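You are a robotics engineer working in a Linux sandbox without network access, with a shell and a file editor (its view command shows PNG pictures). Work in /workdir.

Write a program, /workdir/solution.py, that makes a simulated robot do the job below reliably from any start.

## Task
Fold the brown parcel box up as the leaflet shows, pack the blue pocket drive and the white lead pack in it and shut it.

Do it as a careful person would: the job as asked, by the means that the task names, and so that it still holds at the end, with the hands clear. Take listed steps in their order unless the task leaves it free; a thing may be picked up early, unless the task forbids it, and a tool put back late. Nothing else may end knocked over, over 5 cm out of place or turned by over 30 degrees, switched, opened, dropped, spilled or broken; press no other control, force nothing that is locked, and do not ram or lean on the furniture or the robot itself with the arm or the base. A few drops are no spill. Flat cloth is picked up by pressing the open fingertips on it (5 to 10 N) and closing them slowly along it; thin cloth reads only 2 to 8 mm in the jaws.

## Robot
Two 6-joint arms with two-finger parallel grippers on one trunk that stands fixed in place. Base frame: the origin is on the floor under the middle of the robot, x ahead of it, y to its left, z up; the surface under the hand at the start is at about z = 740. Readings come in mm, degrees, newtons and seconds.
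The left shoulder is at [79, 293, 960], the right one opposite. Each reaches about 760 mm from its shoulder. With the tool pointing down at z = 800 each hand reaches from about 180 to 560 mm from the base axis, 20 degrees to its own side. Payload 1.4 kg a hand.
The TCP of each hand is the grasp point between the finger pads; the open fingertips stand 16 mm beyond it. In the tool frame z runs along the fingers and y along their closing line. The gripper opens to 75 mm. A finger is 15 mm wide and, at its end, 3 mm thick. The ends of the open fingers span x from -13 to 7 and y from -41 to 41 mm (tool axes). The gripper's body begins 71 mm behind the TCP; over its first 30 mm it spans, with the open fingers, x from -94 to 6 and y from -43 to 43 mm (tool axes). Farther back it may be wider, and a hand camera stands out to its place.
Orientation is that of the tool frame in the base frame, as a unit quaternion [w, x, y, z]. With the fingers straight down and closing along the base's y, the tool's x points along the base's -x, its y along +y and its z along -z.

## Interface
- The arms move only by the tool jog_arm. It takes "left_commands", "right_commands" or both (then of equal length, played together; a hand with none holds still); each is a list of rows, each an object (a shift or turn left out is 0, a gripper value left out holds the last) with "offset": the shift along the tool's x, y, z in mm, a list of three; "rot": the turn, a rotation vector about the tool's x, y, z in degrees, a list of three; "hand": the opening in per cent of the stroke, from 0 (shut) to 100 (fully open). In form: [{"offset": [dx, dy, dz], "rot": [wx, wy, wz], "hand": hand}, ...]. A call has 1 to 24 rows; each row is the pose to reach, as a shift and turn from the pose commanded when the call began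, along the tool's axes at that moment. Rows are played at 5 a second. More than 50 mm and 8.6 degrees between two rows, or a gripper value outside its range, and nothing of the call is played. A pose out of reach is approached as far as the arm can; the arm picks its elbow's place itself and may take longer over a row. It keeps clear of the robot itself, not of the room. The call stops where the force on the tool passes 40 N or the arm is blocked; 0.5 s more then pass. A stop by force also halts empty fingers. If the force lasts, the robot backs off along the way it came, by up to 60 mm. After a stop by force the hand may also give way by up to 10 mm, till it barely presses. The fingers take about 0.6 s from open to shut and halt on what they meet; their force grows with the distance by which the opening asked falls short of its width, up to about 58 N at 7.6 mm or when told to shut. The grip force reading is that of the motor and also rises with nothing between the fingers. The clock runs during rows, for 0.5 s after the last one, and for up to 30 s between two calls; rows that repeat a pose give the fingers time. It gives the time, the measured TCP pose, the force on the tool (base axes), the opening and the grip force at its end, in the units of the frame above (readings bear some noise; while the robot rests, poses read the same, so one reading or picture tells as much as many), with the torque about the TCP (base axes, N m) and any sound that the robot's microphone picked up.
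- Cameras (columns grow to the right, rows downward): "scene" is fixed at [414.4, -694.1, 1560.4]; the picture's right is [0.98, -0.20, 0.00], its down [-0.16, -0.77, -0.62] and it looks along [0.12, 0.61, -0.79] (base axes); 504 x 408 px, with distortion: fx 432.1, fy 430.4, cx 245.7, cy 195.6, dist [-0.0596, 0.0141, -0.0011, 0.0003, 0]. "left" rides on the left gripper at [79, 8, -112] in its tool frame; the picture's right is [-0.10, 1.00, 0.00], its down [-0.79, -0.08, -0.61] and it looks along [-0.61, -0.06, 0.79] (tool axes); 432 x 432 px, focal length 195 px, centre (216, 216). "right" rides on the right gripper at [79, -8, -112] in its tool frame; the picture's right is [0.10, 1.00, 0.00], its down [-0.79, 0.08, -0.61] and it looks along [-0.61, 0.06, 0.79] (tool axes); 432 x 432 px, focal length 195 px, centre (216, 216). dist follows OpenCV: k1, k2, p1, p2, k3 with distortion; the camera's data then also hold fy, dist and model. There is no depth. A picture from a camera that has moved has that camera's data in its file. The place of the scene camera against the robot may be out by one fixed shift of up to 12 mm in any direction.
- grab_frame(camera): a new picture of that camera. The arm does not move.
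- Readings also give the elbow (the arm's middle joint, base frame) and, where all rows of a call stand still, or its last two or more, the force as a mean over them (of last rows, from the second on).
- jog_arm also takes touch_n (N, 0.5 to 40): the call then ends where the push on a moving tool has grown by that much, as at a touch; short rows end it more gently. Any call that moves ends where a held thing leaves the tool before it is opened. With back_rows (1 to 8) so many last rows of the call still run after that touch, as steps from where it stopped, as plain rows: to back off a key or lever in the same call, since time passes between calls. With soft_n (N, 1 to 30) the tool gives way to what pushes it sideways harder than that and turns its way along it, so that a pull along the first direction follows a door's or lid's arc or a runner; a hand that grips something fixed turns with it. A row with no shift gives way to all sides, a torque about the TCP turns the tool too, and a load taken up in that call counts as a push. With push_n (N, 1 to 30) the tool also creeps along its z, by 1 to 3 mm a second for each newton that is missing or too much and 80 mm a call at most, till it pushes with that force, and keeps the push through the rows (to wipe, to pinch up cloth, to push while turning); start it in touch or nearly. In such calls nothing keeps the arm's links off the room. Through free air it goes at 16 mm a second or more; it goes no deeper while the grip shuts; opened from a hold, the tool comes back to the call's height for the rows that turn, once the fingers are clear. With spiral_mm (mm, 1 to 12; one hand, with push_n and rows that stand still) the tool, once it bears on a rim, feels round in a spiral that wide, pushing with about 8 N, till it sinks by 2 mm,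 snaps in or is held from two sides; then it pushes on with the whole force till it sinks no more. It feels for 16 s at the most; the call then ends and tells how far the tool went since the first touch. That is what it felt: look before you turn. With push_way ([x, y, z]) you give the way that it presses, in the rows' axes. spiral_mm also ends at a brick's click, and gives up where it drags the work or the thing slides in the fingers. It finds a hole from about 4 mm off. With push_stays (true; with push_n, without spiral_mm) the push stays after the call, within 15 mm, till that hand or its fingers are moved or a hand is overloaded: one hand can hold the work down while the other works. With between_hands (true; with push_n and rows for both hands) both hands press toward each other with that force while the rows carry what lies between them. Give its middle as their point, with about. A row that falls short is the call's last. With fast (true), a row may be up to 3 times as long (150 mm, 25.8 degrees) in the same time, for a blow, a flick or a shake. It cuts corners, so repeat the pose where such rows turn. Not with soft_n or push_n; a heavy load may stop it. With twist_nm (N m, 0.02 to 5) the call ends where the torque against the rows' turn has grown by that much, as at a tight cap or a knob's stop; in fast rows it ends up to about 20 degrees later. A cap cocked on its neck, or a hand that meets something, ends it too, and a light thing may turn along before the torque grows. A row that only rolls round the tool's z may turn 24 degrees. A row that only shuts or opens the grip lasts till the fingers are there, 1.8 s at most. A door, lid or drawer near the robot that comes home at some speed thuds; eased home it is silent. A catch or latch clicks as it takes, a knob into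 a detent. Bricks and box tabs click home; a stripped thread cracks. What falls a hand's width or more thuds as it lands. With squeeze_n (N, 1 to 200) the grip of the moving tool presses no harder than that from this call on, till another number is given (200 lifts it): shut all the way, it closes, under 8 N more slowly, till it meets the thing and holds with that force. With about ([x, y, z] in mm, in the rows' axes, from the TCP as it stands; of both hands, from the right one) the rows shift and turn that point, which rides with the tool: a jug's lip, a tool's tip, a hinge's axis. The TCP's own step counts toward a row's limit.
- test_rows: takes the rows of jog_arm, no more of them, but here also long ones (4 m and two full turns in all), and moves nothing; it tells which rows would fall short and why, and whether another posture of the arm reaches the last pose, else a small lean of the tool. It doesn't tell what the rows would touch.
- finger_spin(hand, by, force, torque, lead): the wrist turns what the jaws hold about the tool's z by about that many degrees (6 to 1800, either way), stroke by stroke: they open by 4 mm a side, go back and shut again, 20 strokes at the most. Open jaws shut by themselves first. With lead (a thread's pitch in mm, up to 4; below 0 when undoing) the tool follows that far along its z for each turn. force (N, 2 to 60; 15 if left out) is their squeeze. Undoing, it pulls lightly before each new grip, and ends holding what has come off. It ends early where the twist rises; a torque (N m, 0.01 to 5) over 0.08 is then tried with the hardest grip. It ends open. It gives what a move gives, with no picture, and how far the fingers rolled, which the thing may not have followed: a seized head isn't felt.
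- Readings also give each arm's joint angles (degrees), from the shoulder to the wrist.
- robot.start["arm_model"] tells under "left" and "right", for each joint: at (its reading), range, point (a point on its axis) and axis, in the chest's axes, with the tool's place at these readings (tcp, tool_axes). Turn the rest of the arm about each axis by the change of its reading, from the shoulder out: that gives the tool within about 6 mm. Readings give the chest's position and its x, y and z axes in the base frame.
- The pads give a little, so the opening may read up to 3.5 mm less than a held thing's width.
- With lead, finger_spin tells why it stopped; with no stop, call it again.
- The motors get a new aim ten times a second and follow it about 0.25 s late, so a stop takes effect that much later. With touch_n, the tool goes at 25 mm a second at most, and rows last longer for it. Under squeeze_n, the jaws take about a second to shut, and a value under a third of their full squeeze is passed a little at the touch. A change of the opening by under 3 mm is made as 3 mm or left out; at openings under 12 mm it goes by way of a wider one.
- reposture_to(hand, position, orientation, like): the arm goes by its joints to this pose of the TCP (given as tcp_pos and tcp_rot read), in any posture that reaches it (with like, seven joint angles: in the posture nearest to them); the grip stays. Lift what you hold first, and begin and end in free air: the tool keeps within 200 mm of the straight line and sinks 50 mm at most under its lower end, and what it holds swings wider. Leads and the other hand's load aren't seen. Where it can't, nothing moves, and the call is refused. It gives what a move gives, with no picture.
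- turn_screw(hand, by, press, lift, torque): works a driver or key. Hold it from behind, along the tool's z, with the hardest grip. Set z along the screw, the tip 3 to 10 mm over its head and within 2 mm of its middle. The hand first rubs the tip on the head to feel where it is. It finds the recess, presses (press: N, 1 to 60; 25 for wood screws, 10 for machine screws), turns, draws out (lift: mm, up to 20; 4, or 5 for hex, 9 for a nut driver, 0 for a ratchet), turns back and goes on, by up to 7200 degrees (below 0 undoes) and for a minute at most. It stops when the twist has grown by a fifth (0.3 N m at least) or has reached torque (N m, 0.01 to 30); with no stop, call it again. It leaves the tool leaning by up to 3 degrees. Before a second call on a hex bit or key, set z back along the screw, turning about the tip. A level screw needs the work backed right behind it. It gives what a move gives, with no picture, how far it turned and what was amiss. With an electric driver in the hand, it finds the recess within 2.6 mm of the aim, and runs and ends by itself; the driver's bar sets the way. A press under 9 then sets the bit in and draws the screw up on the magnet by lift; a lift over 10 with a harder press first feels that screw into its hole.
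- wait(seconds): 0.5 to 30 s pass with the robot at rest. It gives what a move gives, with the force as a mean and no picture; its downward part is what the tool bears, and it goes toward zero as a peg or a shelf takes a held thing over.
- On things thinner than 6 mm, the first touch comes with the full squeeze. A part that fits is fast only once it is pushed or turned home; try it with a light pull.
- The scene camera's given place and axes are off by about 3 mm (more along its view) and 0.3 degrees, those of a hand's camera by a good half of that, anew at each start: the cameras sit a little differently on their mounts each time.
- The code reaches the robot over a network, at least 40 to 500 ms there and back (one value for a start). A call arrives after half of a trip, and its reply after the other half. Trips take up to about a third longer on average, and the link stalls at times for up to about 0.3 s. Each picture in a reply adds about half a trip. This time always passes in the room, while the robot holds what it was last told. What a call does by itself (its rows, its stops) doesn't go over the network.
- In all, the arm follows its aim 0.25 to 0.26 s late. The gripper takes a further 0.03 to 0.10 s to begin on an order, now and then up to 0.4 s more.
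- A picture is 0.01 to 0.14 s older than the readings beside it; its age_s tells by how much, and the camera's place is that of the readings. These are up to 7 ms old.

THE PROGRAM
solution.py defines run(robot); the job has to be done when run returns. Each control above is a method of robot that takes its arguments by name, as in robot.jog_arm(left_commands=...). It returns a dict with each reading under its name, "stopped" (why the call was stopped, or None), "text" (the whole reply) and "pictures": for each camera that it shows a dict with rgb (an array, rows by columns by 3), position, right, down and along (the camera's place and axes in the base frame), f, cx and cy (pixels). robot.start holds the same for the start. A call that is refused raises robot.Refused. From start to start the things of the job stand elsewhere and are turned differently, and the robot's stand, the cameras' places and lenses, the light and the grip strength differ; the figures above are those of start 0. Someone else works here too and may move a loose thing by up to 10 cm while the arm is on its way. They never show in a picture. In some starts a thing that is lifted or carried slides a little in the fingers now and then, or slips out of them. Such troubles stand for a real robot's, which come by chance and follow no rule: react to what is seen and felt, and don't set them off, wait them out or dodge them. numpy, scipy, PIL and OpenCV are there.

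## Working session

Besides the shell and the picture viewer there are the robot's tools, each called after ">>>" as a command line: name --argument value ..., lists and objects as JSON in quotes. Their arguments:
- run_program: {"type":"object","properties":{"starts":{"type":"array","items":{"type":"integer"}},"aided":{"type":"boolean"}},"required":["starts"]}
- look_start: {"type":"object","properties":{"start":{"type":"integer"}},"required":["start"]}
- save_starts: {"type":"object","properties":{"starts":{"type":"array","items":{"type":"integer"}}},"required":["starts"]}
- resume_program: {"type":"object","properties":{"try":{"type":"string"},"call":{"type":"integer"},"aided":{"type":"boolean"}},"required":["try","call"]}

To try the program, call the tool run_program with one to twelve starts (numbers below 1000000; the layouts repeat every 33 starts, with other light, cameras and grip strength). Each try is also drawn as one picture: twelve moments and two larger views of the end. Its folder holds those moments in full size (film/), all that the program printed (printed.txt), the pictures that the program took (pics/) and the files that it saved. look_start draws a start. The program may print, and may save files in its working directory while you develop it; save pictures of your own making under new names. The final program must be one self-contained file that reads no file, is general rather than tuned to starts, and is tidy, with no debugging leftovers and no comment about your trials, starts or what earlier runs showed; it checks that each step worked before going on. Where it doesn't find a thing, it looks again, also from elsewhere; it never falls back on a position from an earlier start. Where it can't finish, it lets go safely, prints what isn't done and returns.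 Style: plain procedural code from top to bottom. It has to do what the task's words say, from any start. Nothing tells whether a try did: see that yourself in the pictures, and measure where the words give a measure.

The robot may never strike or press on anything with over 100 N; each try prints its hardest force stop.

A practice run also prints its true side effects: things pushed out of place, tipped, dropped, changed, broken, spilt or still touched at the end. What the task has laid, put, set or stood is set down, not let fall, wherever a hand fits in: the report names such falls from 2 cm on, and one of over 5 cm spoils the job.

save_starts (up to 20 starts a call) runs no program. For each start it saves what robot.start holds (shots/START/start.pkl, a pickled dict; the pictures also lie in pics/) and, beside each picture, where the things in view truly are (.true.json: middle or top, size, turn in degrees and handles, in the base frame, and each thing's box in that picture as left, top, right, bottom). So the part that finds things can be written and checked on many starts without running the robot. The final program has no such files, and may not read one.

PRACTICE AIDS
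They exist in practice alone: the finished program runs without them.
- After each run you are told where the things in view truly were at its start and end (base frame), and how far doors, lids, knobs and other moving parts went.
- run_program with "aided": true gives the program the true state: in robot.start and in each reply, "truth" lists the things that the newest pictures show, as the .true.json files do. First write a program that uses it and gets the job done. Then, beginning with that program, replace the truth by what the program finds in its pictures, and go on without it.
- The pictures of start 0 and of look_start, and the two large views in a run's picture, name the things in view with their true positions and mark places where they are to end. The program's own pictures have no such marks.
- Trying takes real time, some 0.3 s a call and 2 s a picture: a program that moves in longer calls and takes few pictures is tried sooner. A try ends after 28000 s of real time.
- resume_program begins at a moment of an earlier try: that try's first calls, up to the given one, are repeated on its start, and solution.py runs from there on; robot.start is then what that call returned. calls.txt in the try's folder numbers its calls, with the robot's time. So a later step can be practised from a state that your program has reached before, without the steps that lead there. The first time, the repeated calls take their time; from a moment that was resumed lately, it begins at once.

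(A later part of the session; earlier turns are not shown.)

>>> run_program --starts '[100,102,104,106,107,111,115,119,121,124,129,131]'

```text
start 100: the program ran to its end; ended at 1550 s after 580 calls; force stops 0; side effects: none; picture: runs/078_start100/film.png
truly, at the start (base frame, mm): brown parcel box middle [473.0, -213.0, 741.0], turned 170.0 degrees; blue pocket drive middle [705.0, 28.0, 748.0], turned -50.0 degrees; brown parcel box inside top [473.0, -214.0, 743.0], turned 170.0 degrees; white lead pack middle [517.0, 82.0, 750.0], turned 52.0 degrees; brown parcel box right side middle [366.0, -194.0, 741.0], turned to 0.0 degrees (shut 90.0, open 0.0); brown parcel box right back ear middle [348.0, -298.0, 741.0], turned to 0.0 degrees (shut 90.0, open 0.0); brown parcel box right front ear middle [385.0, -88.0, 741.0], turned to -0.0 degrees (shut 90.0, open 0.0); brown parcel box back wall middle [455.0, -317.0, 741.0], turned to -0.0 degrees (shut 90.0, open 0.0); brown parcel box front wall middle [491.0, -108.0, 741.0], turned to -0.0 degrees (shut 90.0, open 0.0); brown parcel box right lid wing middle [340.0, -403.0, 741.0], turned to 0.0 degrees (shut 90.0, open 0.0); brown parcel box wall top middle [496.0, -81.0, 741.0], turned to -0.0 degrees (shut 90.0, open 0.0); brown parcel box lid middle [438.0, -417.0, 741.0], turned to 0.0 degrees (shut 90.0, open 0.0); brown parcel box inner wall middle [501.0, -54.0, 741.0], turned to 0.0 degrees (shut 90.0, open 0.0); brown parcel box left side middle [580.0, -231.0, 741.0], turned to 0.0 degrees (shut 90.0, open 0.0); brown parcel box left back ear middle [562.0, -335.0, 741.0], turned to 0.0 degrees (shut 90.0, open 0.0); brown parcel box left front ear middle [599.0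, -125.0, 741.0], turned to -0.0 degrees (shut 90.0, open 0.0)
truly, at the end (base frame, mm): brown parcel box middle [443.0, -27.0, 741.0], turned -174.0 degrees; blue pocket drive middle [705.0, 28.0, 748.0], turned -50.0 degrees; white lead pack middle [570.0, 255.0, 750.0], turned 43.0 degrees; brown parcel box lid flap middle [469.0, -284.0, 863.0], turned to 52.8 degrees (shut 90.0, open 0.0); brown parcel box right lid wing middle [382.0, -217.0, 823.0], turned to 90.2 degrees (shut 90.0, open 0.0); brown parcel box lid middle [462.0, -216.0, 805.0], turned to -0.1 degrees (shut 90.0, open 0.0); brown parcel box left lid wing middle [540.0, -201.0, 822.0], turned to 91.0 degrees (shut 90.0, open 0.0); brown parcel box right back ear middle [395.0, -110.0, 766.0], turned to 91.1 degrees (shut 90.0, open 0.0); brown parcel box wall top middle [435.0, 52.0, 791.0], turned to 89.1 degrees (shut 90.0, open 0.0); brown parcel box back wall middle [453.0, -129.0, 754.0], turned to 30.2 degrees (shut 90.0, open 0.0); brown parcel box front wall middle [435.0, 55.0, 766.0], turned to 89.4 degrees (shut 90.0, open 0.0); brown parcel box left back ear middle [507.0, -97.0, 766.0], turned to 93.4 degrees (shut 90.0, open 0.0); brown parcel box right side middle [360.0, -35.0, 766.0], turned to 90.2 degrees (shut 90.0, open 0.0)
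truly, parts that move: brown parcel box right side turns from 90 (shut) to 0 (open) degrees: 0 at the start, 0 to 134.4 on the way, 90.2 at the end; brown parcel box right back ear turns from 90 (shut) to 0 (open) degrees: 0 at the start, -2.4 to 168.6 on the way, 91.1 at the end; brown parcel box right front ear turns from 90 (shut) to 0 (open) degrees: -0 at the start, -1.8 to 169.3 on the way, 89.6 at the end; brown parcel box back wall turns from 90 (shut) to 0 (open) degrees: -0 at the start, -0.5 to 74.8 on the way, 30.2 at the end; brown parcel box front wall turns from 90 (shut) to 0 (open) degrees: -0 at the start, -0 to 93 on the way, 89.4 at the end; brown parcel box right lid wing turns from 90 (shut) to 0 (open) degrees: 0 at the start, 0 to 134.5 on the way, 90.2 at the end; brown parcel box wall top turns from 90 (shut) to 0 (open) degrees: -0 at the start, -0 to 93 on the way, 89.1 at the end; brown parcel box lid turns from 90 (shut) to 0 (open) degrees: 0 at the start, -0.3 to 5.6 on the way, -0.1 at the end
Packing the lead pack: the box lay elsewhere.
Packing the lead pack: the box lay elsewhere.
Packing the lead pack: the box lay elsewhere.
Packing the lead pack: the box lay elsewhere.
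Packing the lead pack: the box lay elsewhere.
Stopped: Packing the lead pack did not work. Not done: pack items, shut lid

start 102: the program ran to its end; ended at 1672 s after 767 calls; force stops 4, the hardest at 48 N; side effects: none; picture: runs/078_start102/film.png
truly, at the start (base frame, mm): brown parcel box middle [530.0, -216.0, 741.0], turned 19.0 degrees; blue pocket drive middle [510.0, 257.0, 748.0], turned -13.0 degrees; brown parcel box inside top [530.0, -214.0, 743.0], turned 19.0 degrees; white lead pack middle [362.0, 261.0, 750.0], turned 112.0 degrees; brown parcel box lid flap middle [433.0, 72.0, 741.0], turned to 0.0 degrees (shut 90.0, open 0.0); brown parcel box left lid wing middle [369.0, -48.0, 741.0], turned to 0.0 degrees (shut 90.0, open 0.0); brown parcel box lid middle [464.0, -20.0, 741.0], turned to 0.0 degrees (shut 90.0, open 0.0); brown parcel box right lid wing middle [556.0, 15.0, 741.0], turned to 0.0 degrees (shut 90.0, open 0.0); brown parcel box left back ear middle [394.0, -151.0, 741.0], turned to 0.0 degrees (shut 90.0, open 0.0); brown parcel box back wall middle [496.0, -115.0, 741.0], turned to -0.0 degrees (shut 90.0, open 0.0); brown parcel box left front ear middle [462.0, -352.0, 741.0], turned to -0.0 degrees (shut 90.0, open 0.0); brown parcel box left side middle [427.0, -251.0, 741.0], turned to 0.0 degrees (shut 90.0, open 0.0); brown parcel box wall top middle [573.0, -343.0, 741.0], turned to -0.0 degrees (shut 90.0, open 0.0); brown parcel box inner wall middle [582.0, -369.0, 741.0], turned to 0.0 degrees (shut 90.0, open 0.0); brown parcel box front wall middle [564.0, -316.0, 741.0], turned to -0.0 degrees (shut 90.0, open 0.0)
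truly, at the end (base frame, mm): brown parcel box middle [412.0, -119.0, 741.0], turned 6.0 degrees; blue pocket drive middle [541.0, 328.0, 748.0], turned -13.0 degrees; brown parcel box inside top [411.0, -117.0, 743.0], turned 6.0 degrees; white lead pack middle [447.0, -113.0, 753.0], turned 96.0 degrees; brown parcel box lid flap middle [385.0, 145.0, 851.0], turned to 56.0 degrees (shut 90.0, open 0.0); brown parcel box wall top middle [419.0, -197.0, 791.0], turned to 89.9 degrees (shut 90.0, open 0.0); brown parcel box front wall middle [420.0, -200.0, 766.0], turned to 89.4 degrees (shut 90.0, open 0.0); brown parcel box inner wall middle [419.0, -193.0, 766.0], turned to 89.3 degrees (shut 90.0, open 0.0); brown parcel box left lid wing middle [314.0, 61.0, 816.0], turned to 90.5 degrees (shut 90.0, open 0.0); brown parcel box lid middle [392.0, 74.0, 798.0], turned to -0.3 degrees (shut 90.0, open 0.0); brown parcel box left side middle [328.0, -127.0, 766.0], turned to 89.9 degrees (shut 90.0, open 0.0); brown parcel box right lid wing middle [472.0, 76.0, 816.0], turned to 90.7 degrees (shut 90.0, open 0.0); brown parcel box right side middle [496.0, -111.0, 766.0], turned to 89.2 degrees (shut 90.0, open 0.0); brown parcel box left back ear middle [348.0, -48.0, 766.0], turned to 92.2 degrees (shut 90.0, open 0.0)
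truly, parts that move: brown parcel box lid flap turns from 90 (shut) to 0 (open) degrees: 0 at the start, 0 to 133.2 on the way, 56 at the end; brown parcel box left lid wing turns from 90 (shut) to 0 (open) degrees: 0 at the start, 0 to 139.6 on the way, 90.5 at the end; brown parcel box lid turns from 90 (shut) to 0 (open) degrees: 0 at the start, -0.3 to 7.9 on the way, -0.3 at the end; brown parcel box right lid wing turns from 90 (shut) to 0 (open) degrees: 0 at the start, 0 to 134.8 on the way, 90.7 at the end; brown parcel box left back ear turns from 90 (shut) to 0 (open) degrees: 0 at the start, -1.3 to 172 on the way, 92.2 at the end; brown parcel box back wall turns from 90 (shut) to 0 (open) degrees: -0 at the start, -0.4 to 68 on the way, 26.7 at the end; brown parcel box left front ear turns from 90 (shut) to 0 (open) degrees: -0 at the start, -1.2 to 172 on the way, 89.6 at the end; brown parcel box left side turns from 90 (shut) to 0 (open) degrees: 0 at the start, 0 to 125.3 on the way, 89.9 at the end
Calibrating the arms: the blank was moved.
Lifting the front: stopped in row 12 (left hand): the force on the tool passed its limit at 40 N (the readings are from after the stop); the commanded pose is now the measured one.
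Locking the front wall: stopped in row 13 (right hand): the force on the tool passed its limit at 47 N (the readings are from after the stop); the commanded pose is now the measured one.
Locking the front wall: stopped in row 11 (left hand): the force on the tool passed its limit at 40 N (the readings are from after the stop); the commanded pose is now the measured one.
Packing the lead pack: the box lay elsewhere.
Packing the pocket drive: the box lay elsewhere.
Packing the pocket drive: the box lay elsewhere.
Packing the pocket drive: the box lay elsewhere.
Packing the pocket drive: the box lay elsewhere.
Packing the pocket drive: the box lay elsewhere.
Stopped: Packing the pocket drive did not work. Not done: pack items, shut lid

start 104: the program ran to its end; ended at 1126 s after 531 calls; force stops 0; side effects: none; picture: runs/078_start104/film.png
truly, at the start (base frame, mm): brown parcel box middle [442.0, -165.0, 741.0], turned 154.0 degrees; blue pocket drive middle [371.0, 80.0, 748.0], turned -137.0 degrees; brown parcel box inside top [441.0, -167.0, 743.0], turned 154.0 degrees; white lead pack middle [378.0, 275.0, 750.0], turned 163.0 degrees; brown parcel box right side middle [344.0, -118.0, 741.0], turned to 0.0 degrees (shut 90.0, open 0.0); brown parcel box right back ear middle [298.0, -213.0, 741.0], turned to 0.0 degrees (shut 90.0, open 0.0); brown parcel box right front ear middle [392.0, -21.0, 741.0], turned to -0.0 degrees (shut 90.0, open 0.0); brown parcel box back wall middle [396.0, -261.0, 741.0], turned to -0.0 degrees (shut 90.0, open 0.0); brown parcel box front wall middle [489.0, -70.0, 741.0], turned to -0.0 degrees (shut 90.0, open 0.0); brown parcel box right lid wing middle [262.0, -311.0, 741.0], turned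 to 0.0 degrees (shut 90.0, open 0.0); brown parcel box wall top middle [501.0, -45.0, 741.0], turned to -0.0 degrees (shut 90.0, open 0.0); brown parcel box inner wall middle [513.0, -20.0, 741.0], turned to 0.0 degrees (shut 90.0, open 0.0); brown parcel box lid middle [351.0, -352.0, 741.0], turned to -0.0 degrees (shut 90.0, open 0.0); brown parcel box left side middle [540.0, -213.0, 741.0], turned to -0.0 degrees (shut 90.0, open 0.0); brown parcel box left back ear middle [493.0, -308.0, 741.0], turned to 0.0 degrees (shut 90.0, open 0.0); brown parcel box left front ear middle [587.0, -116.0, 741.0], turned to -0.0 degrees (shut 90.0, open 0.0)
truly, at the end (base frame, mm): brown parcel box back wall middle [384.0, -170.0, 766.0], turned to 87.5 degrees (shut 90.0, open 0.0); brown parcel box lid middle [387.0, -95.0, 788.0], turned to 94.2 degrees (shut 90.0, open 0.0); brown parcel box right lid wing middle [308.0, -89.0, 769.0], turned to 90.6 degrees (shut 90.0, open 0.0); brown parcel box right side middle [303.0, -84.0, 766.0], turned to 89.6 degrees (shut 90.0, open 0.0); brown parcel box wall top middle [391.0, -9.0, 790.0], turned to 92.9 degrees (shut 90.0, open 0.0); brown parcel box left side middle [472.0, -91.0, 766.0], turned to 89.9 degrees (shut 90.0, open 0.0); brown parcel box front wall middle [391.0, -6.0, 766.0], turned to 89.4 degrees (shut 90.0, open 0.0); brown parcel box inner wall middle [390.0, -13.0, 766.0], turned to 86.3 degrees (shut 90.0, open 0.0)
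truly, parts that move: brown parcel box right side turns from 90 (shut) to 0 (open) degrees: 0 at the start, 0 to 134.2 on the way, 89.6 at the end; brown parcel box right back ear turns from 90 (shut) to 0 (open) degrees: 0 at the start, -0.5 to 172 on the way, 89.4 at the end; brown parcel box right front ear turns from 90 (shut) to 0 (open) degrees: -0 at the start, -0.5 to 170.1 on the way, 89.6 at the end; brown parcel box back wall turns from 90 (shut) to 0 (open) degrees: -0 at the start, -1.6 to 90.5 on the way, 87.5 at the end; brown parcel box front wall turns from 90 (shut) to 0 (open) degrees: -0 at the start, -0 to 93.3 on the way, 89.4 at the end; brown parcel box right lid wing turns from 90 (shut) to 0 (open) degrees: 0 at the start, 0 to 137.1 on the way, 90.6 at the end; brown parcel box wall top turns from 90 (shut) to 0 (open) degrees: -0 at the start, -0.1 to 94.2 on the way, 92.9 at the end; brown parcel box inner wall turns from 90 (shut) to 0 (open) degrees: 0 at the start, 0 to 110.5 on the way, 86.3 at the end
Packing the lead pack: the lead pack is not rightly in the fingers.
Packing the pocket drive: stopped in row 6 (left hand): the held thing left the tool; the commanded pose is now the measured one.
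The box is folded, packed and shut.

start 106: the program ran to its end; ended at 1053 s after 479 calls; force stops 0; side effects: none; picture: runs/078_start106/film.png
truly, at the start (base frame, mm): brown parcel box middle [483.0, -43.0, 741.0], turned -172.0 degrees; blue pocket drive middle [561.0, 262.0, 748.0], turned -153.0 degrees; brown parcel box inside top [484.0, -45.0, 743.0], turned -172.0 degrees; white lead pack middle [374.0, 235.0, 750.0], turned -160.0 degrees; brown parcel box lid flap middle [525.0, -344.0, 741.0], turned to 0.0 degrees (shut 90.0, open 0.0); brown parcel box right lid wing middle [415.0, -265.0, 741.0], turned to 0.0 degrees (shut 90.0, open 0.0); brown parcel box inner wall middle [461.0, 117.0, 741.0], turned to 0.0 degrees (shut 90.0, open 0.0); brown parcel box wall top middle [465.0, 90.0, 741.0], turned to -0.0 degrees (shut 90.0, open 0.0); brown parcel box right front ear middle [361.0, 48.0, 741.0], turned to -0.0 degrees (shut 90.0, open 0.0); brown parcel box front wall middle [469.0, 62.0, 741.0], turned to -0.0 degrees (shut 90.0, open 0.0); brown parcel box lid middle [512.0, -249.0, 741.0], turned to 0.0 degrees (shut 90.0, open 0.0); brown parcel box right back ear middle [390.0, -163.0, 741.0], turned to 0.0 degrees (shut 90.0, open 0.0); brown parcel box left front ear middle [576.0, 78.0, 741.0], turned to -0.0 degrees (shut 90.0, open 0.0); brown parcel box left lid wing middle [610.0, -238.0, 741.0], turned to 0.0 degrees (shut 90.0, open 0.0); brown parcel box right side middle [376.0, -58.0, 741.0], turned to 0.0 degrees (shut 90.0, open 0.0); brown parcel box back wall middle [498.0, -149.0, 741.0], turned to -0.0 degrees (shut 90.0, open 0.0)
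truly, at the end (base frame, mm): brown parcel box middle [396.0, -82.0, 741.0], turned 176.0 degrees; brown parcel box back wall middle [391.0, -165.0, 766.0], turned to 87.5 degrees (shut 90.0, open 0.0); brown parcel box lid middle [396.0, -89.0, 791.0], turned to 91.8 degrees (shut 90.0, open 0.0); brown parcel box right lid wing middle [317.0, -81.0, 773.0], turned to 90.3 degrees (shut 90.0, open 0.0); brown parcel box right side middle [312.0, -77.0, 766.0], turned to 89.3 degrees (shut 90.0, open 0.0); brown parcel box wall top middle [401.0, -4.0, 791.0], turned to 87.8 degrees (shut 90.0, open 0.0); brown parcel box left side middle [480.0, -87.0, 766.0], turned to 89.3 degrees (shut 90.0, open 0.0); brown parcel box front wall middle [401.0, 0.0, 766.0], turned to 89.4 degrees (shut 90.0, open 0.0); brown parcel box inner wall middle [401.0, -8.0, 767.0], turned to 91.4 degrees (shut 90.0, open 0.0); brown parcel box lid flap middle [401.0, -12.0, 772.0], turned to 87.8 degrees (shut 90.0, open 0.0)
truly, parts that move: brown parcel box lid flap turns from 90 (shut) to 0 (open) degrees: 0 at the start, 0 to 136.2 on the way, 87.8 at the end; brown parcel box right lid wing turns from 90 (shut) to 0 (open) degrees: 0 at the start, 0 to 135.2 on the way, 90.3 at the end; brown parcel box inner wall turns from 90 (shut) to 0 (open) degrees: 0 at the start, -0.1 to 108.4 on the way, 91.4 at the end; brown parcel box wall top turns from 90 (shut) to 0 (open) degrees: -0 at the start, -0.1 to 93.2 on the way, 87.8 at the end; brown parcel box right front ear turns from 90 (shut) to 0 (open) degrees: -0 at the start, -1.3 to 172 on the way, 89.6 at the end; brown parcel box front wall turns from 90 (shut) to 0 (open) degrees: -0 at the start, -0 to 93.3 on the way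, 89.4 at the end; brown parcel box lid turns from 90 (shut) to 0 (open) degrees: 0 at the start, -0.3 to 91.8 on the way, 91.8 at the end; brown parcel box right back ear turns from 90 (shut) to 0 (open) degrees: 0 at the start, -1.4 to 172 on the way, 90.9 at the end
The box is folded, packed and shut.

start 107: the program ran to its end; ended at 1432 s after 636 calls; force stops 0; side effects: none; picture: runs/078_start107/film.png
truly, at the start (base frame, mm): brown parcel box middle [466.0, -115.0, 741.0], turned -4.0 degrees; blue pocket drive middle [597.0, 238.0, 748.0], turned -138.0 degrees; brown parcel box inside top [467.0, -113.0, 743.0], turned -4.0 degrees; white lead pack middle [364.0, 299.0, 750.0], turned -27.0 degrees; brown parcel box inner wall middle [456.0, -276.0, 741.0], turned to 0.0 degrees (shut 90.0, open 0.0); brown parcel box wall top middle [457.0, -249.0, 741.0], turned to -0.0 degrees (shut 90.0, open 0.0); brown parcel box left front ear middle [351.0, -215.0, 741.0], turned to -0.0 degrees (shut 90.0, open 0.0); brown parcel box front wall middle [459.0, -221.0, 741.0], turned to -0.0 degrees (shut 90.0, open 0.0); brown parcel box right front ear middle [567.0, -229.0, 741.0], turned to -0.0 degrees (shut 90.0, open 0.0)
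truly, at the end (base frame, mm): brown parcel box wall top middle [381.0, -175.0, 791.0], turned to 89.2 degrees (shut 90.0, open 0.0); brown parcel box front wall middle [381.0, -178.0, 766.0], turned to 89.4 degrees (shut 90.0, open 0.0); brown parcel box inner wall middle [380.0, -171.0, 766.0], turned to 89.9 degrees (shut 90.0, open 0.0); brown parcel box left side middle [289.0, -105.0, 766.0], turned to 90.0 degrees (shut 90.0, open 0.0); brown parcel box left lid wing middle [293.0, -100.0, 770.0], turned to 90.2 degrees (shut 90.0, open 0.0); brown parcel box lid middle [372.0, -90.0, 789.0], turned to 93.2 degrees (shut 90.0, open 0.0); brown parcel box right side middle [457.0, -88.0, 766.0], turned to 89.4 degrees (shut 90.0, open 0.0); brown parcel box back wall middle [364.0, -14.0, 766.0], turned to 87.7 degrees (shut 90.0, open 0.0)
truly, parts that move: brown parcel box inner wall turns from 90 (shut) to 0 (open) degrees: 0 at the start, 0 to 107.3 on the way, 89.9 at the end; brown parcel box wall top turns from 90 (shut) to 0 (open) degrees: -0 at the start, -0 to 92.2 on the way, 89.2 at the end; brown parcel box left front ear turns from 90 (shut) to 0 (open) degrees: -0 at the start, -1.8 to 171.3 on the way, 89.6 at the end; brown parcel box front wall turns from 90 (shut) to 0 (open) degrees: -0 at the start, -0 to 93.5 on the way, 89.4 at the end; brown parcel box right front ear turns from 90 (shut) to 0 (open) degrees: -0 at the start, -1.8 to 172 on the way, 89.6 at the end; brown parcel box lid flap turns from 90 (shut) to 0 (open) degrees: 0 at the start, 0 to 135.9 on the way, 86.5 at the end; brown parcel box left lid wing turns from 90 (shut) to 0 (open) degrees: 0 at the start, 0 to 136.6 on the way, 90.2 at the end; brown parcel box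 lid turns from 90 (shut) to 0 (open) degrees: 0 at the start, -0.5 to 93.2 on the way, 93.2 at the end
Calibrating the arms: the blank was moved.
Locking the front wall: a pose was out of reach.
Packing the lead pack: the lead pack lay elsewhere.
Packing the pocket drive: the box lay elsewhere.
Packing the pocket drive: the box lay elsewhere.
Packing the pocket drive: the box lay elsewhere.
The box is folded, packed and shut.

start 111: the program ran to its end; ended at 1074 s after 495 calls; force stops 0; side effects: none; picture: runs/078_start111/film.png
truly, at the start (base frame, mm): brown parcel box middle [481.0, -172.0, 741.0], turned -180.0 degrees; blue pocket drive middle [595.0, 264.0, 748.0], turned -133.0 degrees; brown parcel box inside top [481.0, -174.0, 743.0], turned -180.0 degrees; white lead pack middle [401.0, 112.0, 750.0], turned 152.0 degrees; brown parcel box right side middle [373.0, -173.0, 741.0], turned to 0.0 degrees (shut 90.0, open 0.0); brown parcel box right back ear middle [373.0, -278.0, 741.0], turned to 0.0 degrees (shut 90.0, open 0.0); brown parcel box right front ear middle [372.0, -65.0, 741.0], turned to -0.0 degrees (shut 90.0, open 0.0); brown parcel box back wall middle [482.0, -278.0, 741.0], turned to -0.0 degrees (shut 90.0, open 0.0); brown parcel box right lid wing middle [384.0, -383.0, 741.0], turned to 0.0 degrees (shut 90.0, open 0.0); brown parcel box front wall middle [481.0, -66.0, 741.0], turned to -0.0 degrees (shut 90.0, open 0.0); brown parcel box wall top middle [481.0, -38.0, 741.0], turned to -0.0 degrees (shut 90.0, open 0.0); brown parcel box lid middle [482.0, -379.0, 741.0], turned to 0.0 degrees (shut 90.0, open 0.0); brown parcel box inner wall middle [481.0, -10.0, 741.0], turned to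 0.0 degrees (shut 90.0, open 0.0); brown parcel box left side middle [590.0, -171.0, 741.0], turned to 0.0 degrees (shut 90.0, open 0.0); brown parcel box left back ear middle [590.0, -277.0, 741.0], turned to 0.0 degrees (shut 90.0, open 0.0); brown parcel box left front ear middle [589.0, -64.0, 741.0], turned to -0.0 degrees (shut 90.0, open 0.0)
truly, at the end (base frame, mm): brown parcel box middle [399.0, -92.0, 741.0], turned 179.0 degrees; blue pocket drive middle [595.0, 264.0, 748.0], turned -133.0 degrees; brown parcel box inside top [399.0, -94.0, 743.0], turned 179.0 degrees; white lead pack middle [430.0, 196.0, 750.0], turned 149.0 degrees; brown parcel box lid flap middle [395.0, -351.0, 863.0], turned to 53.5 degrees (shut 90.0, open 0.0); brown parcel box right lid wing middle [317.0, -275.0, 822.0], turned to 90.8 degrees (shut 90.0, open 0.0); brown parcel box lid middle [396.0, -282.0, 804.0], turned to -0.1 degrees (shut 90.0, open 0.0); brown parcel box left lid wing middle [476.0, -277.0, 822.0], turned to 90.6 degrees (shut 90.0, open 0.0); brown parcel box back wall middle [397.0, -195.0, 754.0], turned to 30.1 degrees (shut 90.0, open 0.0); brown parcel box right back ear middle [341.0, -167.0, 766.0], turned to 95.1 degrees (shut 90.0, open 0.0); brown parcel box left back ear middle [455.0, -170.0, 766.0], turned to 91.9 degrees (shut 90.0, open 0.0); brown parcel box right side middle [314.0, -91.0, 766.0], turned to 89.1 degrees (shut 90.0, open 0.0); brown parcel box left side middle [483.0, -93.0, 766.0], turned to 89.1 degrees (shut 90.0, open 0.0); brown parcel box wall top middle [400.0, -14.0, 791.0], turned to 88.2 degrees (shut 90.0, open 0.0); brown parcel box front wall middle [400.0, -10.0, 766.0], turned to 89.4 degrees (shut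 90.0, open 0.0)
truly, parts that move: brown parcel box right side turns from 90 (shut) to 0 (open) degrees: 0 at the start, 0 to 136.1 on the way, 89.1 at the end; brown parcel box right back ear turns from 90 (shut) to 0 (open) degrees: 0 at the start, -2.7 to 172 on the way, 95.1 at the end; brown parcel box right front ear turns from 90 (shut) to 0 (open) degrees: -0 at the start, -2.7 to 169 on the way, 89.6 at the end; brown parcel box back wall turns from 90 (shut) to 0 (open) degrees: -0 at the start, -0.6 to 73.7 on the way, 30.1 at the end; brown parcel box right lid wing turns from 90 (shut) to 0 (open) degrees: 0 at the start, 0 to 134.4 on the way, 90.8 at the end; brown parcel box front wall turns from 90 (shut) to 0 (open) degrees: -0 at the start, -0 to 93.2 on the way, 89.4 at the end; brown parcel box wall top turns from 90 (shut) to 0 (open) degrees: -0 at the start, -0 to 92.9 on the way, 88.2 at the end; brown parcel box lid turns from 90 (shut) to 0 (open) degrees: 0 at the start, -0.4 to 5.8 on the way, -0.1 at the end
Packing the lead pack: the box lay elsewhere.
Packing the lead pack: the box lay elsewhere.
Packing the lead pack: the box lay elsewhere.
Packing the lead pack: the box lay elsewhere.
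Packing the lead pack: the box lay elsewhere.
Stopped: Packing the lead pack did not work. Not done: pack items, shut lid

start 115: the program ran to its end; ended at 1494 s after 643 calls; force stops 2, the hardest at 43 N; side effects: none; picture: runs/078_start115/film.png
truly, at the start (base frame, mm): brown parcel box middle [525.0, -115.0, 741.0], turned 171.0 degrees; blue pocket drive middle [685.0, 164.0, 748.0], turned -99.0 degrees; brown parcel box inside top [524.0, -116.0, 743.0], turned 171.0 degrees; white lead pack middle [571.0, 231.0, 750.0], turned 83.0 degrees; brown parcel box lid flap middle [477.0, -414.0, 741.0], turned to 0.0 degrees (shut 90.0, open 0.0); brown parcel box right lid wing middle [394.0, -307.0, 741.0], turned to 0.0 degrees (shut 90.0, open 0.0); brown parcel box lid middle [492.0, -319.0, 741.0], turned to 0.0 degrees (shut 90.0, open 0.0); brown parcel box left lid wing middle [589.0, -338.0, 741.0], turned to 0.0 degrees (shut 90.0, open 0.0); brown parcel box right back ear middle [401.0, -202.0, 741.0], turned to 0.0 degrees (shut 90.0, open 0.0); brown parcel box back wall middle [508.0, -219.0, 741.0], turned to -0.0 degrees (shut 90.0, open 0.0)
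truly, at the end (base frame, mm): brown parcel box middle [465.0, -18.0, 741.0], turned -175.0 degrees; blue pocket drive middle [685.0, 164.0, 748.0], turned -99.0 degrees; brown parcel box inside top [465.0, -20.0, 743.0], turned -175.0 degrees; white lead pack middle [548.0, 296.0, 750.0], turned 73.0 degrees; brown parcel box lid flap middle [488.0, -277.0, 861.0], turned to 54.1 degrees (shut 90.0, open 0.0); brown parcel box right lid wing middle [402.0, -209.0, 822.0], turned to 90.4 degrees (shut 90.0, open 0.0); brown parcel box lid middle [482.0, -208.0, 804.0], turned to -0.1 degrees (shut 90.0, open 0.0); brown parcel box left lid wing middle [560.0, -195.0, 822.0], turned to 90.8 degrees (shut 90.0, open 0.0); brown parcel box wall top middle [458.0, 60.0, 790.0], turned to 91.1 degrees (shut 90.0, open 0.0); brown parcel box front wall middle [458.0, 63.0, 766.0], turned to 89.4 degrees (shut 90.0, open 0.0); brown parcel box right back ear middle [416.0, -101.0, 766.0], turned to 90.8 degrees (shut 90.0, open 0.0); brown parcel box back wall middle [474.0, -121.0, 754.0], turned to 29.7 degrees (shut 90.0, open 0.0)
truly, parts that move: brown parcel box lid flap turns from 90 (shut) to 0 (open) degrees: 0 at the start, 0 to 136.8 on the way, 54.1 at the end; brown parcel box right lid wing turns from 90 (shut) to 0 (open) degrees: 0 at the start, 0 to 134.5 on the way, 90.4 at the end; brown parcel box lid turns from 90 (shut) to 0 (open) degrees: 0 at the start, -0.4 to 5.4 on the way, -0.1 at the end; brown parcel box left lid wing turns from 90 (shut) to 0 (open) degrees: 0 at the start, 0 to 131.7 on the way, 90.8 at the end; brown parcel box right back ear turns from 90 (shut) to 0 (open) degrees: 0 at the start, -1.3 to 171 on the way, 90.8 at the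 end; brown parcel box back wall turns from 90 (shut) to 0 (open) degrees: -0 at the start, -0.6 to 74.5 on the way, 29.7 at the end; brown parcel box right front ear turns from 90 (shut) to 0 (open) degrees: -0 at the start, -1.3 to 170.1 on the way, 89.6 at the end; brown parcel box left back ear turns from 90 (shut) to 0 (open) degrees: 0 at the start, -0.7 to 172 on the way, 91.5 at the end
Locking the front wall: stopped in row 15 (left hand): the force on the tool passed its limit at 41 N (the readings are from after the stop); the commanded pose is now the measured one.
Packing the lead pack: the box lay elsewhere.
Packing the lead pack: the box lay elsewhere.
Packing the lead pack: the box lay elsewhere.
Packing the lead pack: the box lay elsewhere.
Packing the lead pack: the box lay elsewhere.
Stopped: Packing the lead pack did not work. Not done: pack items, shut lid

start 119: the program ran to its end; ended at 1518 s after 676 calls; force stops 1, the hardest at 40 N; side effects: none; picture: runs/078_start119/film.png
truly, at the start (base frame, mm): brown parcel box middle [347.0, -20.0, 741.0], turned -170.0 degrees; blue pocket drive middle [370.0, 213.0, 748.0], turned 14.0 degrees; brown parcel box inside top [347.0, -22.0, 743.0], turned -170.0 degrees; white lead pack middle [261.0, 299.0, 750.0], turned 100.0 degrees; brown parcel box inner wall middle [319.0, 139.0, 741.0], turned to 0.0 degrees (shut 90.0, open 0.0); brown parcel box wall top middle [323.0, 112.0, 741.0], turned to -0.0 degrees (shut 90.0, open 0.0); brown parcel box front wall middle [328.0, 85.0, 741.0], turned to -0.0 degrees (shut 90.0, open 0.0); brown parcel box lid flap middle [401.0, -319.0, 741.0], turned to 0.0 degrees (shut 90.0, open 0.0); brown parcel box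 left front ear middle [435.0, 105.0, 741.0], turned to -0.0 degrees (shut 90.0, open 0.0); brown parcel box right front ear middle [221.0, 67.0, 741.0], turned to -0.0 degrees (shut 90.0, open 0.0); brown parcel box right lid wing middle [287.0, -244.0, 741.0], turned to 0.0 degrees (shut 90.0, open 0.0); brown parcel box lid middle [384.0, -224.0, 741.0], turned to 0.0 degrees (shut 90.0, open 0.0); brown parcel box left side middle [454.0, -1.0, 741.0], turned to 0.0 degrees (shut 90.0, open 0.0); brown parcel box left lid wing middle [481.0, -210.0, 741.0], turned to 0.0 degrees (shut 90.0, open 0.0); brown parcel box right side middle [240.0, -39.0, 741.0], turned to 0.0 degrees (shut 90.0, open 0.0); brown parcel box back wall middle [366.0, -125.0, 741.0], turned to -0.0 degrees (shut 90.0, open 0.0)
truly, at the end (base frame, mm): brown parcel box middle [360.0, -1.0, 741.0], turned -174.0 degrees; blue pocket drive middle [445.0, 342.0, 748.0], turned 13.0 degrees; brown parcel box inside top [360.0, -2.0, 743.0], turned -174.0 degrees; white lead pack middle [395.0, -1.0, 753.0], turned 96.0 degrees; brown parcel box lid flap middle [388.0, -259.0, 860.0], turned to 54.2 degrees (shut 90.0, open 0.0); brown parcel box right lid wing middle [301.0, -193.0, 821.0], turned to 90.5 degrees (shut 90.0, open 0.0); brown parcel box lid middle [380.0, -191.0, 803.0], turned to -0.1 degrees (shut 90.0, open 0.0); brown parcel box left lid wing middle [458.0, -176.0, 821.0], turned to 90.8 degrees (shut 90.0, open 0.0); brown parcel box wall top middle [351.0, 77.0, 791.0], turned to 89.3 degrees (shut 90.0, open 0.0); brown parcel box front wall middle [351.0, 81.0, 766.0], turned to 89.4 degrees (shut 90.0, open 0.0); brown parcel box inner wall middle [352.0, 73.0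, 766.0], turned to 89.9 degrees (shut 90.0, open 0.0); brown parcel box back wall middle [371.0, -103.0, 754.0], turned to 29.4 degrees (shut 90.0, open 0.0); brown parcel box right back ear middle [312.0, -84.0, 766.0], turned to 90.6 degrees (shut 90.0, open 0.0); brown parcel box right side middle [276.0, -10.0, 766.0], turned to 90.1 degrees (shut 90.0, open 0.0); ring binder middle [731.0, 375.0, 899.0], turned -90.0 degrees; brown parcel box left back ear middle [425.0, -72.0, 766.0], turned to 91.5 degrees (shut 90.0, open 0.0)
truly, parts that move: brown parcel box inner wall turns from 90 (shut) to 0 (open) degrees: 0 at the start, 0 to 112.3 on the way, 89.9 at the end; brown parcel box wall top turns from 90 (shut) to 0 (open) degrees: -0 at the start, -0 to 92.2 on the way, 89.3 at the end; brown parcel box front wall turns from 90 (shut) to 0 (open) degrees: -0 at the start, -0 to 93.3 on the way, 89.4 at the end; brown parcel box lid flap turns from 90 (shut) to 0 (open) degrees: 0 at the start, 0 to 136 on the way, 54.2 at the end; brown parcel box left front ear turns from 90 (shut) to 0 (open) degrees: -0 at the start, -1.7 to 172 on the way, 89.6 at the end; brown parcel box right front ear turns from 90 (shut) to 0 (open) degrees: -0 at the start, -3.1 to 172 on the way, 89.6 at the end; brown parcel box right lid wing turns from 90 (shut) to 0 (open) degrees: 0 at the start, 0 to 133.7 on the way, 90.5 at the end; brown parcel box lid turns from 90 (shut) to 0 (open) degrees: 0 at the start, -0.3 to 6.1 on the way, -0.1 at the end
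Folding the side-: stopped in row 16 (left hand): the force on the tool passed its limit at 40 N (the readings are from after the stop); the commanded pose is now the measured one.
Locking the front wall: a pose was out of reach.
Locking the front wall: a pose was out of reach.
Locking the front wall: a pose was out of reach.
Locking the front wall: a pose was out of reach.
Packing the pocket drive: the box lay elsewhere.
Packing the pocket drive: the box lay elsewhere.
Packing the pocket drive: the box lay elsewhere.
Packing the pocket drive: the box lay elsewhere.
Packing the pocket drive: the box lay elsewhere.
Stopped: Packing the pocket drive did not work. Not done: pack items, shut lid

start 121: the program ran to its end; ended at 1358 s after 596 calls; force stops 0; side effects: none; picture: runs/078_start121/film.png
truly, at the start (base frame, mm): brown parcel box middle [479.0, -118.0, 741.0], turned -150.0 degrees; blue pocket drive middle [664.0, 227.0, 748.0], turned -12.0 degrees; brown parcel box inside top [479.0, -120.0, 743.0], turned -150.0 degrees; white lead pack middle [643.0, 78.0, 750.0], turned -112.0 degrees; brown parcel box right lid wing middle [498.0, -350.0, 741.0], turned to 0.0 degrees (shut 90.0, open 0.0); brown parcel box right back ear middle [437.0, -264.0, 741.0], turned to 0.0 degrees (shut 90.0, open 0.0); brown parcel box right side middle [384.0, -172.0, 741.0], turned to 0.0 degrees (shut 90.0, open 0.0); brown parcel box lid middle [582.0, -298.0, 741.0], turned to 0.0 degrees (shut 90.0, open 0.0); brown parcel box back wall middle [531.0, -210.0, 741.0], turned to -0.0 degrees (shut 90.0, open 0.0)
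truly, at the end (base frame, mm): brown parcel box middle [435.0, -53.0, 741.0], turned 180.0 degrees; blue pocket drive middle [664.0, 227.0, 748.0], turned -12.0 degrees; white lead pack middle [483.0, 174.0, 750.0], turned -115.0 degrees; brown parcel box lid flap middle [434.0, -313.0, 861.0], turned to 53.9 degrees (shut 90.0, open 0.0); brown parcel box right lid wing middle [355.0, -237.0, 821.0], turned to 90.4 degrees (shut 90.0, open 0.0); brown parcel box lid middle [434.0, -244.0, 803.0], turned to -0.1 degrees (shut 90.0, open 0.0); brown parcel box left lid wing middle [513.0, -237.0, 821.0], turned to 90.4 degrees (shut 90.0, open 0.0); brown parcel box right back ear middle [378.0, -130.0, 766.0], turned to 91.7 degrees (shut 90.0, open 0.0); brown parcel box back wall middle [434.0, -156.0, 754.0], turned to 29.5 degrees (shut 90.0, open 0.0); brown parcel box wall top middle [435.0, 26.0, 791.0], turned to 88.1 degrees (shut 90.0, open 0.0); brown parcel box left back ear middle [491.0, -130.0, 766.0], turned to 92.2 degrees (shut 90.0, open 0.0); brown parcel box front wall middle [435.0, 29.0, 766.0], turned to 89.4 degrees (shut 90.0, open 0.0); brown parcel box inner wall middle [435.0, 22.0, 767.0], turned to 91.0 degrees (shut 90.0, open 0.0); brown parcel box right side middle [351.0, -52.0, 766.0], turned to 89.9 degrees (shut 90.0, open 0.0)
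truly, parts that move: brown parcel box right lid wing turns from 90 (shut) to 0 (open) degrees: 0 at the start, 0 to 137.6 on the way, 90.4 at the end; brown parcel box right back ear turns from 90 (shut) to 0 (open) degrees: 0 at the start, -3.4 to 168.6 on the way, 91.7 at the end; brown parcel box right side turns from 90 (shut) to 0 (open) degrees: 0 at the start, 0 to 136.6 on the way, 89.9 at the end; brown parcel box lid turns from 90 (shut) to 0 (open) degrees: 0 at the start, -0.2 to 5.6 on the way, -0.1 at the end; brown parcel box back wall turns from 90 (shut) to 0 (open) degrees: -0 at the start, -0.5 to 74.2 on the way, 29.5 at the end; brown parcel box inner wall turns from 90 (shut) to 0 (open) degrees: 0 at the start, -0.2 to 111.4 on the way, 91 at the end; brown parcel box wall top turns from 90 (shut) to 0 (open) degrees: -0 at the start, -0.2 to 93.6 on the way, 88.1 at the end; brown parcel box front wall turns from 90 (shut) to 0 (open) degrees: -0 at the start, -0 to 93.8 on the way, 89.4 at the end
Packing the lead pack: the box lay elsewhere.
Packing the lead pack: the box lay elsewhere.
Packing the lead pack: the box lay elsewhere.
Packing the lead pack: the box lay elsewhere.
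Packing the lead pack: the box lay elsewhere.
Stopped: Packing the lead pack did not work. Not done: pack items, shut lid

start 124: the program ran to its end; ended at 1321 s after 601 calls; force stops 0; side effects: none; picture: runs/078_start124/film.png
truly, at the start (base frame, mm): brown parcel box middle [512.0, -196.0, 741.0], turned 180.0 degrees; blue pocket drive middle [535.0, 103.0, 748.0], turned 95.0 degrees; brown parcel box inside top [512.0, -198.0, 743.0], turned 180.0 degrees; white lead pack middle [426.0, 194.0, 750.0], turned -101.0 degrees; brown parcel box right lid wing middle [413.0, -406.0, 741.0], turned to 0.0 degrees (shut 90.0, open 0.0); brown parcel box right back ear middle [403.0, -301.0, 741.0], turned to 0.0 degrees (shut 90.0, open 0.0); brown parcel box lid flap middle [511.0, -500.0, 741.0], turned to 0.0 degrees (shut 90.0, open 0.0); brown parcel box lid middle [511.0, -403.0, 741.0], turned to 0.0 degrees (shut 90.0, open 0.0); brown parcel box back wall middle [511.0, -302.0, 741.0], turned to -0.0 degrees (shut 90.0, open 0.0); brown parcel box right side middle [403.0, -195.0, 741.0], turned to 0.0 degrees (shut 90.0, open 0.0)
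truly, at the end (base frame, mm): brown parcel box middle [455.0, -28.0, 741.0], turned -175.0 degrees; blue pocket drive middle [560.0, 244.0, 748.0], turned 119.0 degrees; brown parcel box inside top [455.0, -30.0, 743.0], turned -175.0 degrees; white lead pack middle [393.0, 301.0, 750.0], turned -107.0 degrees; brown parcel box lid flap middle [479.0, -290.0, 861.0], turned to 45.9 degrees (shut 90.0, open 0.0); brown parcel box right lid wing middle [393.0, -219.0, 822.0], turned to 90.9 degrees (shut 90.0, open 0.0); brown parcel box lid middle [473.0, -218.0, 804.0], turned to -0.2 degrees (shut 90.0, open 0.0); brown parcel box left lid wing middle [551.0, -205.0, 822.0], turned to 91.4 degrees (shut 90.0, open 0.0); brown parcel box right back ear middle [406.0, -111.0, 766.0], turned to 91.5 degrees (shut 90.0, open 0.0); brown parcel box wall top middle [448.0, 50.0, 791.0], turned to 89.6 degrees (shut 90.0, open 0.0); brown parcel box back wall middle [465.0, -131.0, 754.0], turned to 29.7 degrees (shut 90.0, open 0.0); brown parcel box front wall middle [447.0, 53.0, 766.0], turned to 89.4 degrees (shut 90.0, open 0.0); brown parcel box inner wall middle [448.0, 46.0, 766.0], turned to 89.6 degrees (shut 90.0, open 0.0); brown parcel box left back ear middle [519.0, -100.0, 766.0], turned to 93.0 degrees (shut 90.0, open 0.0); brown parcel box right side middle [372.0, -36.0, 766.0], turned to 90.4 degrees (shut 90.0, open 0.0)
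truly, parts that move: brown parcel box right lid wing turns from 90 (shut) to 0 (open) degrees: 0 at the start, 0 to 136.3 on the way, 90.9 at the end; brown parcel box right back ear turns from 90 (shut) to 0 (open) degrees: 0 at the start, -3.2 to 171.1 on the way, 91.5 at the end; brown parcel box lid flap turns from 90 (shut) to 0 (open) degrees: 0 at the start, 0 to 115.6 on the way, 45.9 at the end; brown parcel box lid turns from 90 (shut) to 0 (open) degrees: 0 at the start, -0.2 to 5.6 on the way, -0.2 at the end; brown parcel box back wall turns from 90 (shut) to 0 (open) degrees: -0 at the start, -0.8 to 75.1 on the way, 29.7 at the end; brown parcel box right side turns from 90 (shut) to 0 (open) degrees: 0 at the start, 0 to 135.6 on the way, 90.4 at the end; brown parcel box left back ear turns from 90 (shut) to 0 (open) degrees: 0 at the start, -1.3 to 172 on the way, 93 at the end; brown parcel box left lid wing turns from 90 (shut) to 0 (open) degrees: 0 at the start, 0 to 135.6 on the way, 91.4 at the end
Packing the lead pack: the box lay elsewhere.
Packing the lead pack: the box lay elsewhere.
Packing the lead pack: the box lay elsewhere.
Packing the lead pack: the box lay elsewhere.
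Packing the lead pack: the box lay elsewhere.
Stopped: Packing the lead pack did not work. Not done: pack items, shut lid

start 129: the program ran to its end; ended at 1214 s after 573 calls; force stops 0; side effects: none; picture: runs/078_start129/film.png
truly, at the start (base frame, mm): brown parcel box middle [364.0, -170.0, 741.0], turned 172.0 degrees; blue pocket drive middle [512.0, 75.0, 748.0], turned -79.0 degrees; brown parcel box inside top [364.0, -172.0, 743.0], turned 172.0 degrees; white lead pack middle [417.0, 129.0, 750.0], turned 95.0 degrees; brown parcel box back wall middle [350.0, -275.0, 741.0], turned to -0.0 degrees (shut 90.0, open 0.0); brown parcel box right side middle [257.0, -155.0, 741.0], turned to 0.0 degrees (shut 90.0, open 0.0); brown parcel box right back ear middle [242.0, -260.0, 741.0], turned to 0.0 degrees (shut 90.0, open 0.0); brown parcel box left side middle [472.0, -185.0, 741.0], turned to 0.0 degrees (shut 90.0, open 0.0); brown parcel box front wall middle [379.0, -65.0, 741.0], turned to -0.0 degrees (shut 90.0, open 0.0); brown parcel box left back ear middle [457.0, -290.0, 741.0], turned to 0.0 degrees (shut 90.0, open 0.0); brown parcel box right front ear middle [272.0, -48.0, 741.0], turned to -0.0 degrees (shut 90.0, open 0.0); brown parcel box wall top middle [383.0, -37.0, 741.0], turned to -0.0 degrees (shut 90.0, open 0.0); brown parcel box lid middle [336.0, -375.0, 741.0], turned to 0.0 degrees (shut 90.0, open 0.0); brown parcel box right lid wing middle [238.0, -365.0, 741.0], turned to 0.0 degrees (shut 90.0, open 0.0); brown parcel box left front ear middle [487.0, -78.0, 741.0], turned to -0.0 degrees (shut 90.0, open 0.0); brown parcel box inner wall middle [387.0, -10.0, 741.0], turned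 to 0.0 degrees (shut 90.0, open 0.0)
truly, at the end (base frame, mm): brown parcel box middle [373.0, -10.0, 741.0], turned -174.0 degrees; blue pocket drive middle [239.0, 322.0, 748.0], turned -90.0 degrees; white lead pack middle [478.0, 319.0, 750.0], turned 178.0 degrees; brown parcel box lid flap middle [403.0, -268.0, 863.0], turned to 53.1 degrees (shut 90.0, open 0.0); brown parcel box right lid wing middle [315.0, -202.0, 822.0], turned to 90.3 degrees (shut 90.0, open 0.0); brown parcel box lid middle [395.0, -200.0, 804.0], turned to -0.1 degrees (shut 90.0, open 0.0); brown parcel box left lid wing middle [473.0, -184.0, 822.0], turned to 91.1 degrees (shut 90.0, open 0.0); brown parcel box wall top middle [364.0, 68.0, 791.0], turned to 89.5 degrees (shut 90.0, open 0.0); brown parcel box front wall middle [364.0, 71.0, 766.0], turned to 89.4 degrees (shut 90.0, open 0.0); brown parcel box back wall middle [385.0, -113.0, 754.0], turned to 30.1 degrees (shut 90.0, open 0.0); brown parcel box right back ear middle [326.0, -94.0, 766.0], turned to 91.2 degrees (shut 90.0, open 0.0); leaflet middle [609.0, -225.0, 873.0], turned -92.0 degrees; brown parcel box left back ear middle [438.0, -81.0, 766.0], turned to 91.4 degrees (shut 90.0, open 0.0); ring binder middle [728.0, 310.0, 899.0], turned -90.0 degrees; brown parcel box right side middle [290.0, -20.0, 766.0], turned to 90.2 degrees (shut 90.0, open 0.0)
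truly, parts that move: brown parcel box back wall turns from 90 (shut) to 0 (open) degrees: -0 at the start, -0.2 to 75 on the way, 30.1 at the end; brown parcel box right side turns from 90 (shut) to 0 (open) degrees: 0 at the start, 0 to 136.2 on the way, 90.2 at the end; brown parcel box right back ear turns from 90 (shut) to 0 (open) degrees: 0 at the start, -2.2 to 172 on the way, 91.2 at the end; brown parcel box left side turns from 90 (shut) to 0 (open) degrees: 0 at the start, 0 to 134.9 on the way, 89.2 at the end; brown parcel box front wall turns from 90 (shut) to 0 (open) degrees: -0 at the start, -0 to 94.1 on the way, 89.4 at the end; brown parcel box left back ear turns from 90 (shut) to 0 (open) degrees: 0 at the start, -1.3 to 172 on the way, 91.4 at the end; brown parcel box right front ear turns from 90 (shut) to 0 (open) degrees: -0 at the start, -2.2 to 172 on the way, 89.6 at the end; brown parcel box wall top turns from 90 (shut) to 0 (open) degrees: -0 at the start, -0.1 to 93.4 on the way, 89.5 at the end
Packing the lead pack: the box lay elsewhere.
Packing the lead pack: the box lay elsewhere.
Packing the lead pack: the box lay elsewhere.
Packing the lead pack: the box lay elsewhere.
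Packing the lead pack: the box lay elsewhere.
Stopped: Packing the lead pack did not work. Not done: pack items, shut lid

start 131: the program ran to its end; ended at 1309 s after 557 calls; force stops 2, the hardest at 53 N; side effects: none; picture: runs/078_start131/film.png
truly, at the start (base frame, mm): brown parcel box middle [420.0, -70.0, 741.0], turned 153.0 degrees; blue pocket drive middle [505.0, 234.0, 748.0], turned 83.0 degrees; brown parcel box inside top [419.0, -72.0, 743.0], turned 153.0 degrees; white lead pack middle [402.0, 276.0, 750.0], turned -105.0 degrees; brown parcel box right back ear middle [275.0, -114.0, 741.0], turned to 0.0 degrees (shut 90.0, open 0.0); brown parcel box right side middle [323.0, -20.0, 741.0], turned to -0.0 degrees (shut 90.0, open 0.0); brown parcel box back wall middle [371.0, -164.0, 741.0], turned to -0.0 degrees (shut 90.0, open 0.0); brown parcel box right front ear middle [373.0, 75.0, 741.0], turned to -0.0 degrees (shut 90.0, open 0.0); brown parcel box right lid wing middle [236.0, -211.0, 741.0], turned to 0.0 degrees (shut 90.0, open 0.0); brown parcel box lid middle [324.0, -254.0, 741.0], turned to -0.0 degrees (shut 90.0, open 0.0); brown parcel box front wall middle [469.0, 24.0, 741.0], turned to -0.0 degrees (shut 90.0, open 0.0); brown parcel box inner wall middle [494.0, 73.0, 741.0], turned to -0.0 degrees (shut 90.0, open 0.0); brown parcel box wall top middle [482.0, 49.0, 741.0], turned to -0.0 degrees (shut 90.0, open 0.0); brown parcel box left back ear middle [467.0, -214.0, 741.0], turned to 0.0 degrees (shut 90.0, open 0.0); brown parcel box left side middle [516.0, -120.0, 741.0], turned to -0.0 degrees (shut 90.0, open 0.0); brown parcel box left lid wing middle [410.0, -302.0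, 741.0], turned to 0.0 degrees (shut 90.0, open 0.0)
truly, at the end (base frame, mm): brown parcel box middle [382.0, -86.0, 741.0], turned 180.0 degrees; blue pocket drive middle [505.0, 234.0, 748.0], turned 83.0 degrees; brown parcel box inside top [382.0, -88.0, 743.0], turned 180.0 degrees; white lead pack middle [398.0, 272.0, 750.0], turned -107.0 degrees; brown parcel box lid flap middle [380.0, -348.0, 859.0], turned to 53.5 degrees (shut 90.0, open 0.0); brown parcel box right lid wing middle [303.0, -271.0, 820.0], turned to 94.8 degrees (shut 90.0, open 0.0); brown parcel box lid middle [381.0, -278.0, 802.0], turned to -0.2 degrees (shut 90.0, open 0.0); brown parcel box left lid wing middle [460.0, -272.0, 820.0], turned to 90.9 degrees (shut 90.0, open 0.0); brown parcel box back wall middle [381.0, -190.0, 753.0], turned to 28.9 degrees (shut 90.0, open 0.0); brown parcel box right back ear middle [325.0, -164.0, 766.0], turned to 91.4 degrees (shut 90.0, open 0.0); brown parcel box left back ear middle [438.0, -164.0, 766.0], turned to 91.5 degrees (shut 90.0, open 0.0); brown parcel box right side middle [298.0, -86.0, 766.0], turned to 89.6 degrees (shut 90.0, open 0.0); brown parcel box wall top middle [382.0, -8.0, 790.0], turned to 92.0 degrees (shut 90.0, open 0.0); brown parcel box left side middle [466.0, -87.0, 766.0], turned to 89.5 degrees (shut 90.0, open 0.0); brown parcel box front wall middle [382.0, -5.0, 766.0], turned to 89.4 degrees (shut 90.0, open 0.0); brown parcel box inner wall middle [382.0, -12.0, 766.0], turned to 87.2 degrees (shut 90.0, open 0.0)
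truly, parts that move: brown parcel box right back ear turns from 90 (shut) to 0 (open) degrees: 0 at the start, -1.2 to 172 on the way, 91.4 at the end; brown parcel box right side turns from 90 (shut) to 0 (open) degrees: -0 at the start, -0 to 134 on the way, 89.6 at the end; brown parcel box back wall turns from 90 (shut) to 0 (open) degrees: -0 at the start, -1.6 to 73.3 on the way, 28.9 at the end; brown parcel box right front ear turns from 90 (shut) to 0 (open) degrees: -0 at the start, -1.2 to 172 on the way, 89.6 at the end; brown parcel box right lid wing turns from 90 (shut) to 0 (open) degrees: 0 at the start, 0 to 133.7 on the way, 94.8 at the end; brown parcel box lid turns from 90 (shut) to 0 (open) degrees: -0 at the start, -0.6 to 5.9 on the way, -0.2 at the end; brown parcel box front wall turns from 90 (shut) to 0 (open) degrees: -0 at the start, -0 to 95.2 on the way, 89.4 at the end; brown parcel box inner wall turns from 90 (shut) to 0 (open) degrees: -0 at the start, -0.1 to 109.7 on the way, 87.2 at the end
Locking the front wall: stopped in row 15 (left hand): the force on the tool passed its limit at 44 N (the readings are from after the stop); the commanded pose is now the measured one.
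Packing the lead pack: the box lay elsewhere.
Packing the lead pack: the box lay elsewhere.
Packing the lead pack: the box lay elsewhere.
Packing the lead pack: the box lay elsewhere.
Packing the lead pack: the box lay elsewhere.
Stopped: Packing the lead pack did not work. Not done: pack items, shut lid
```

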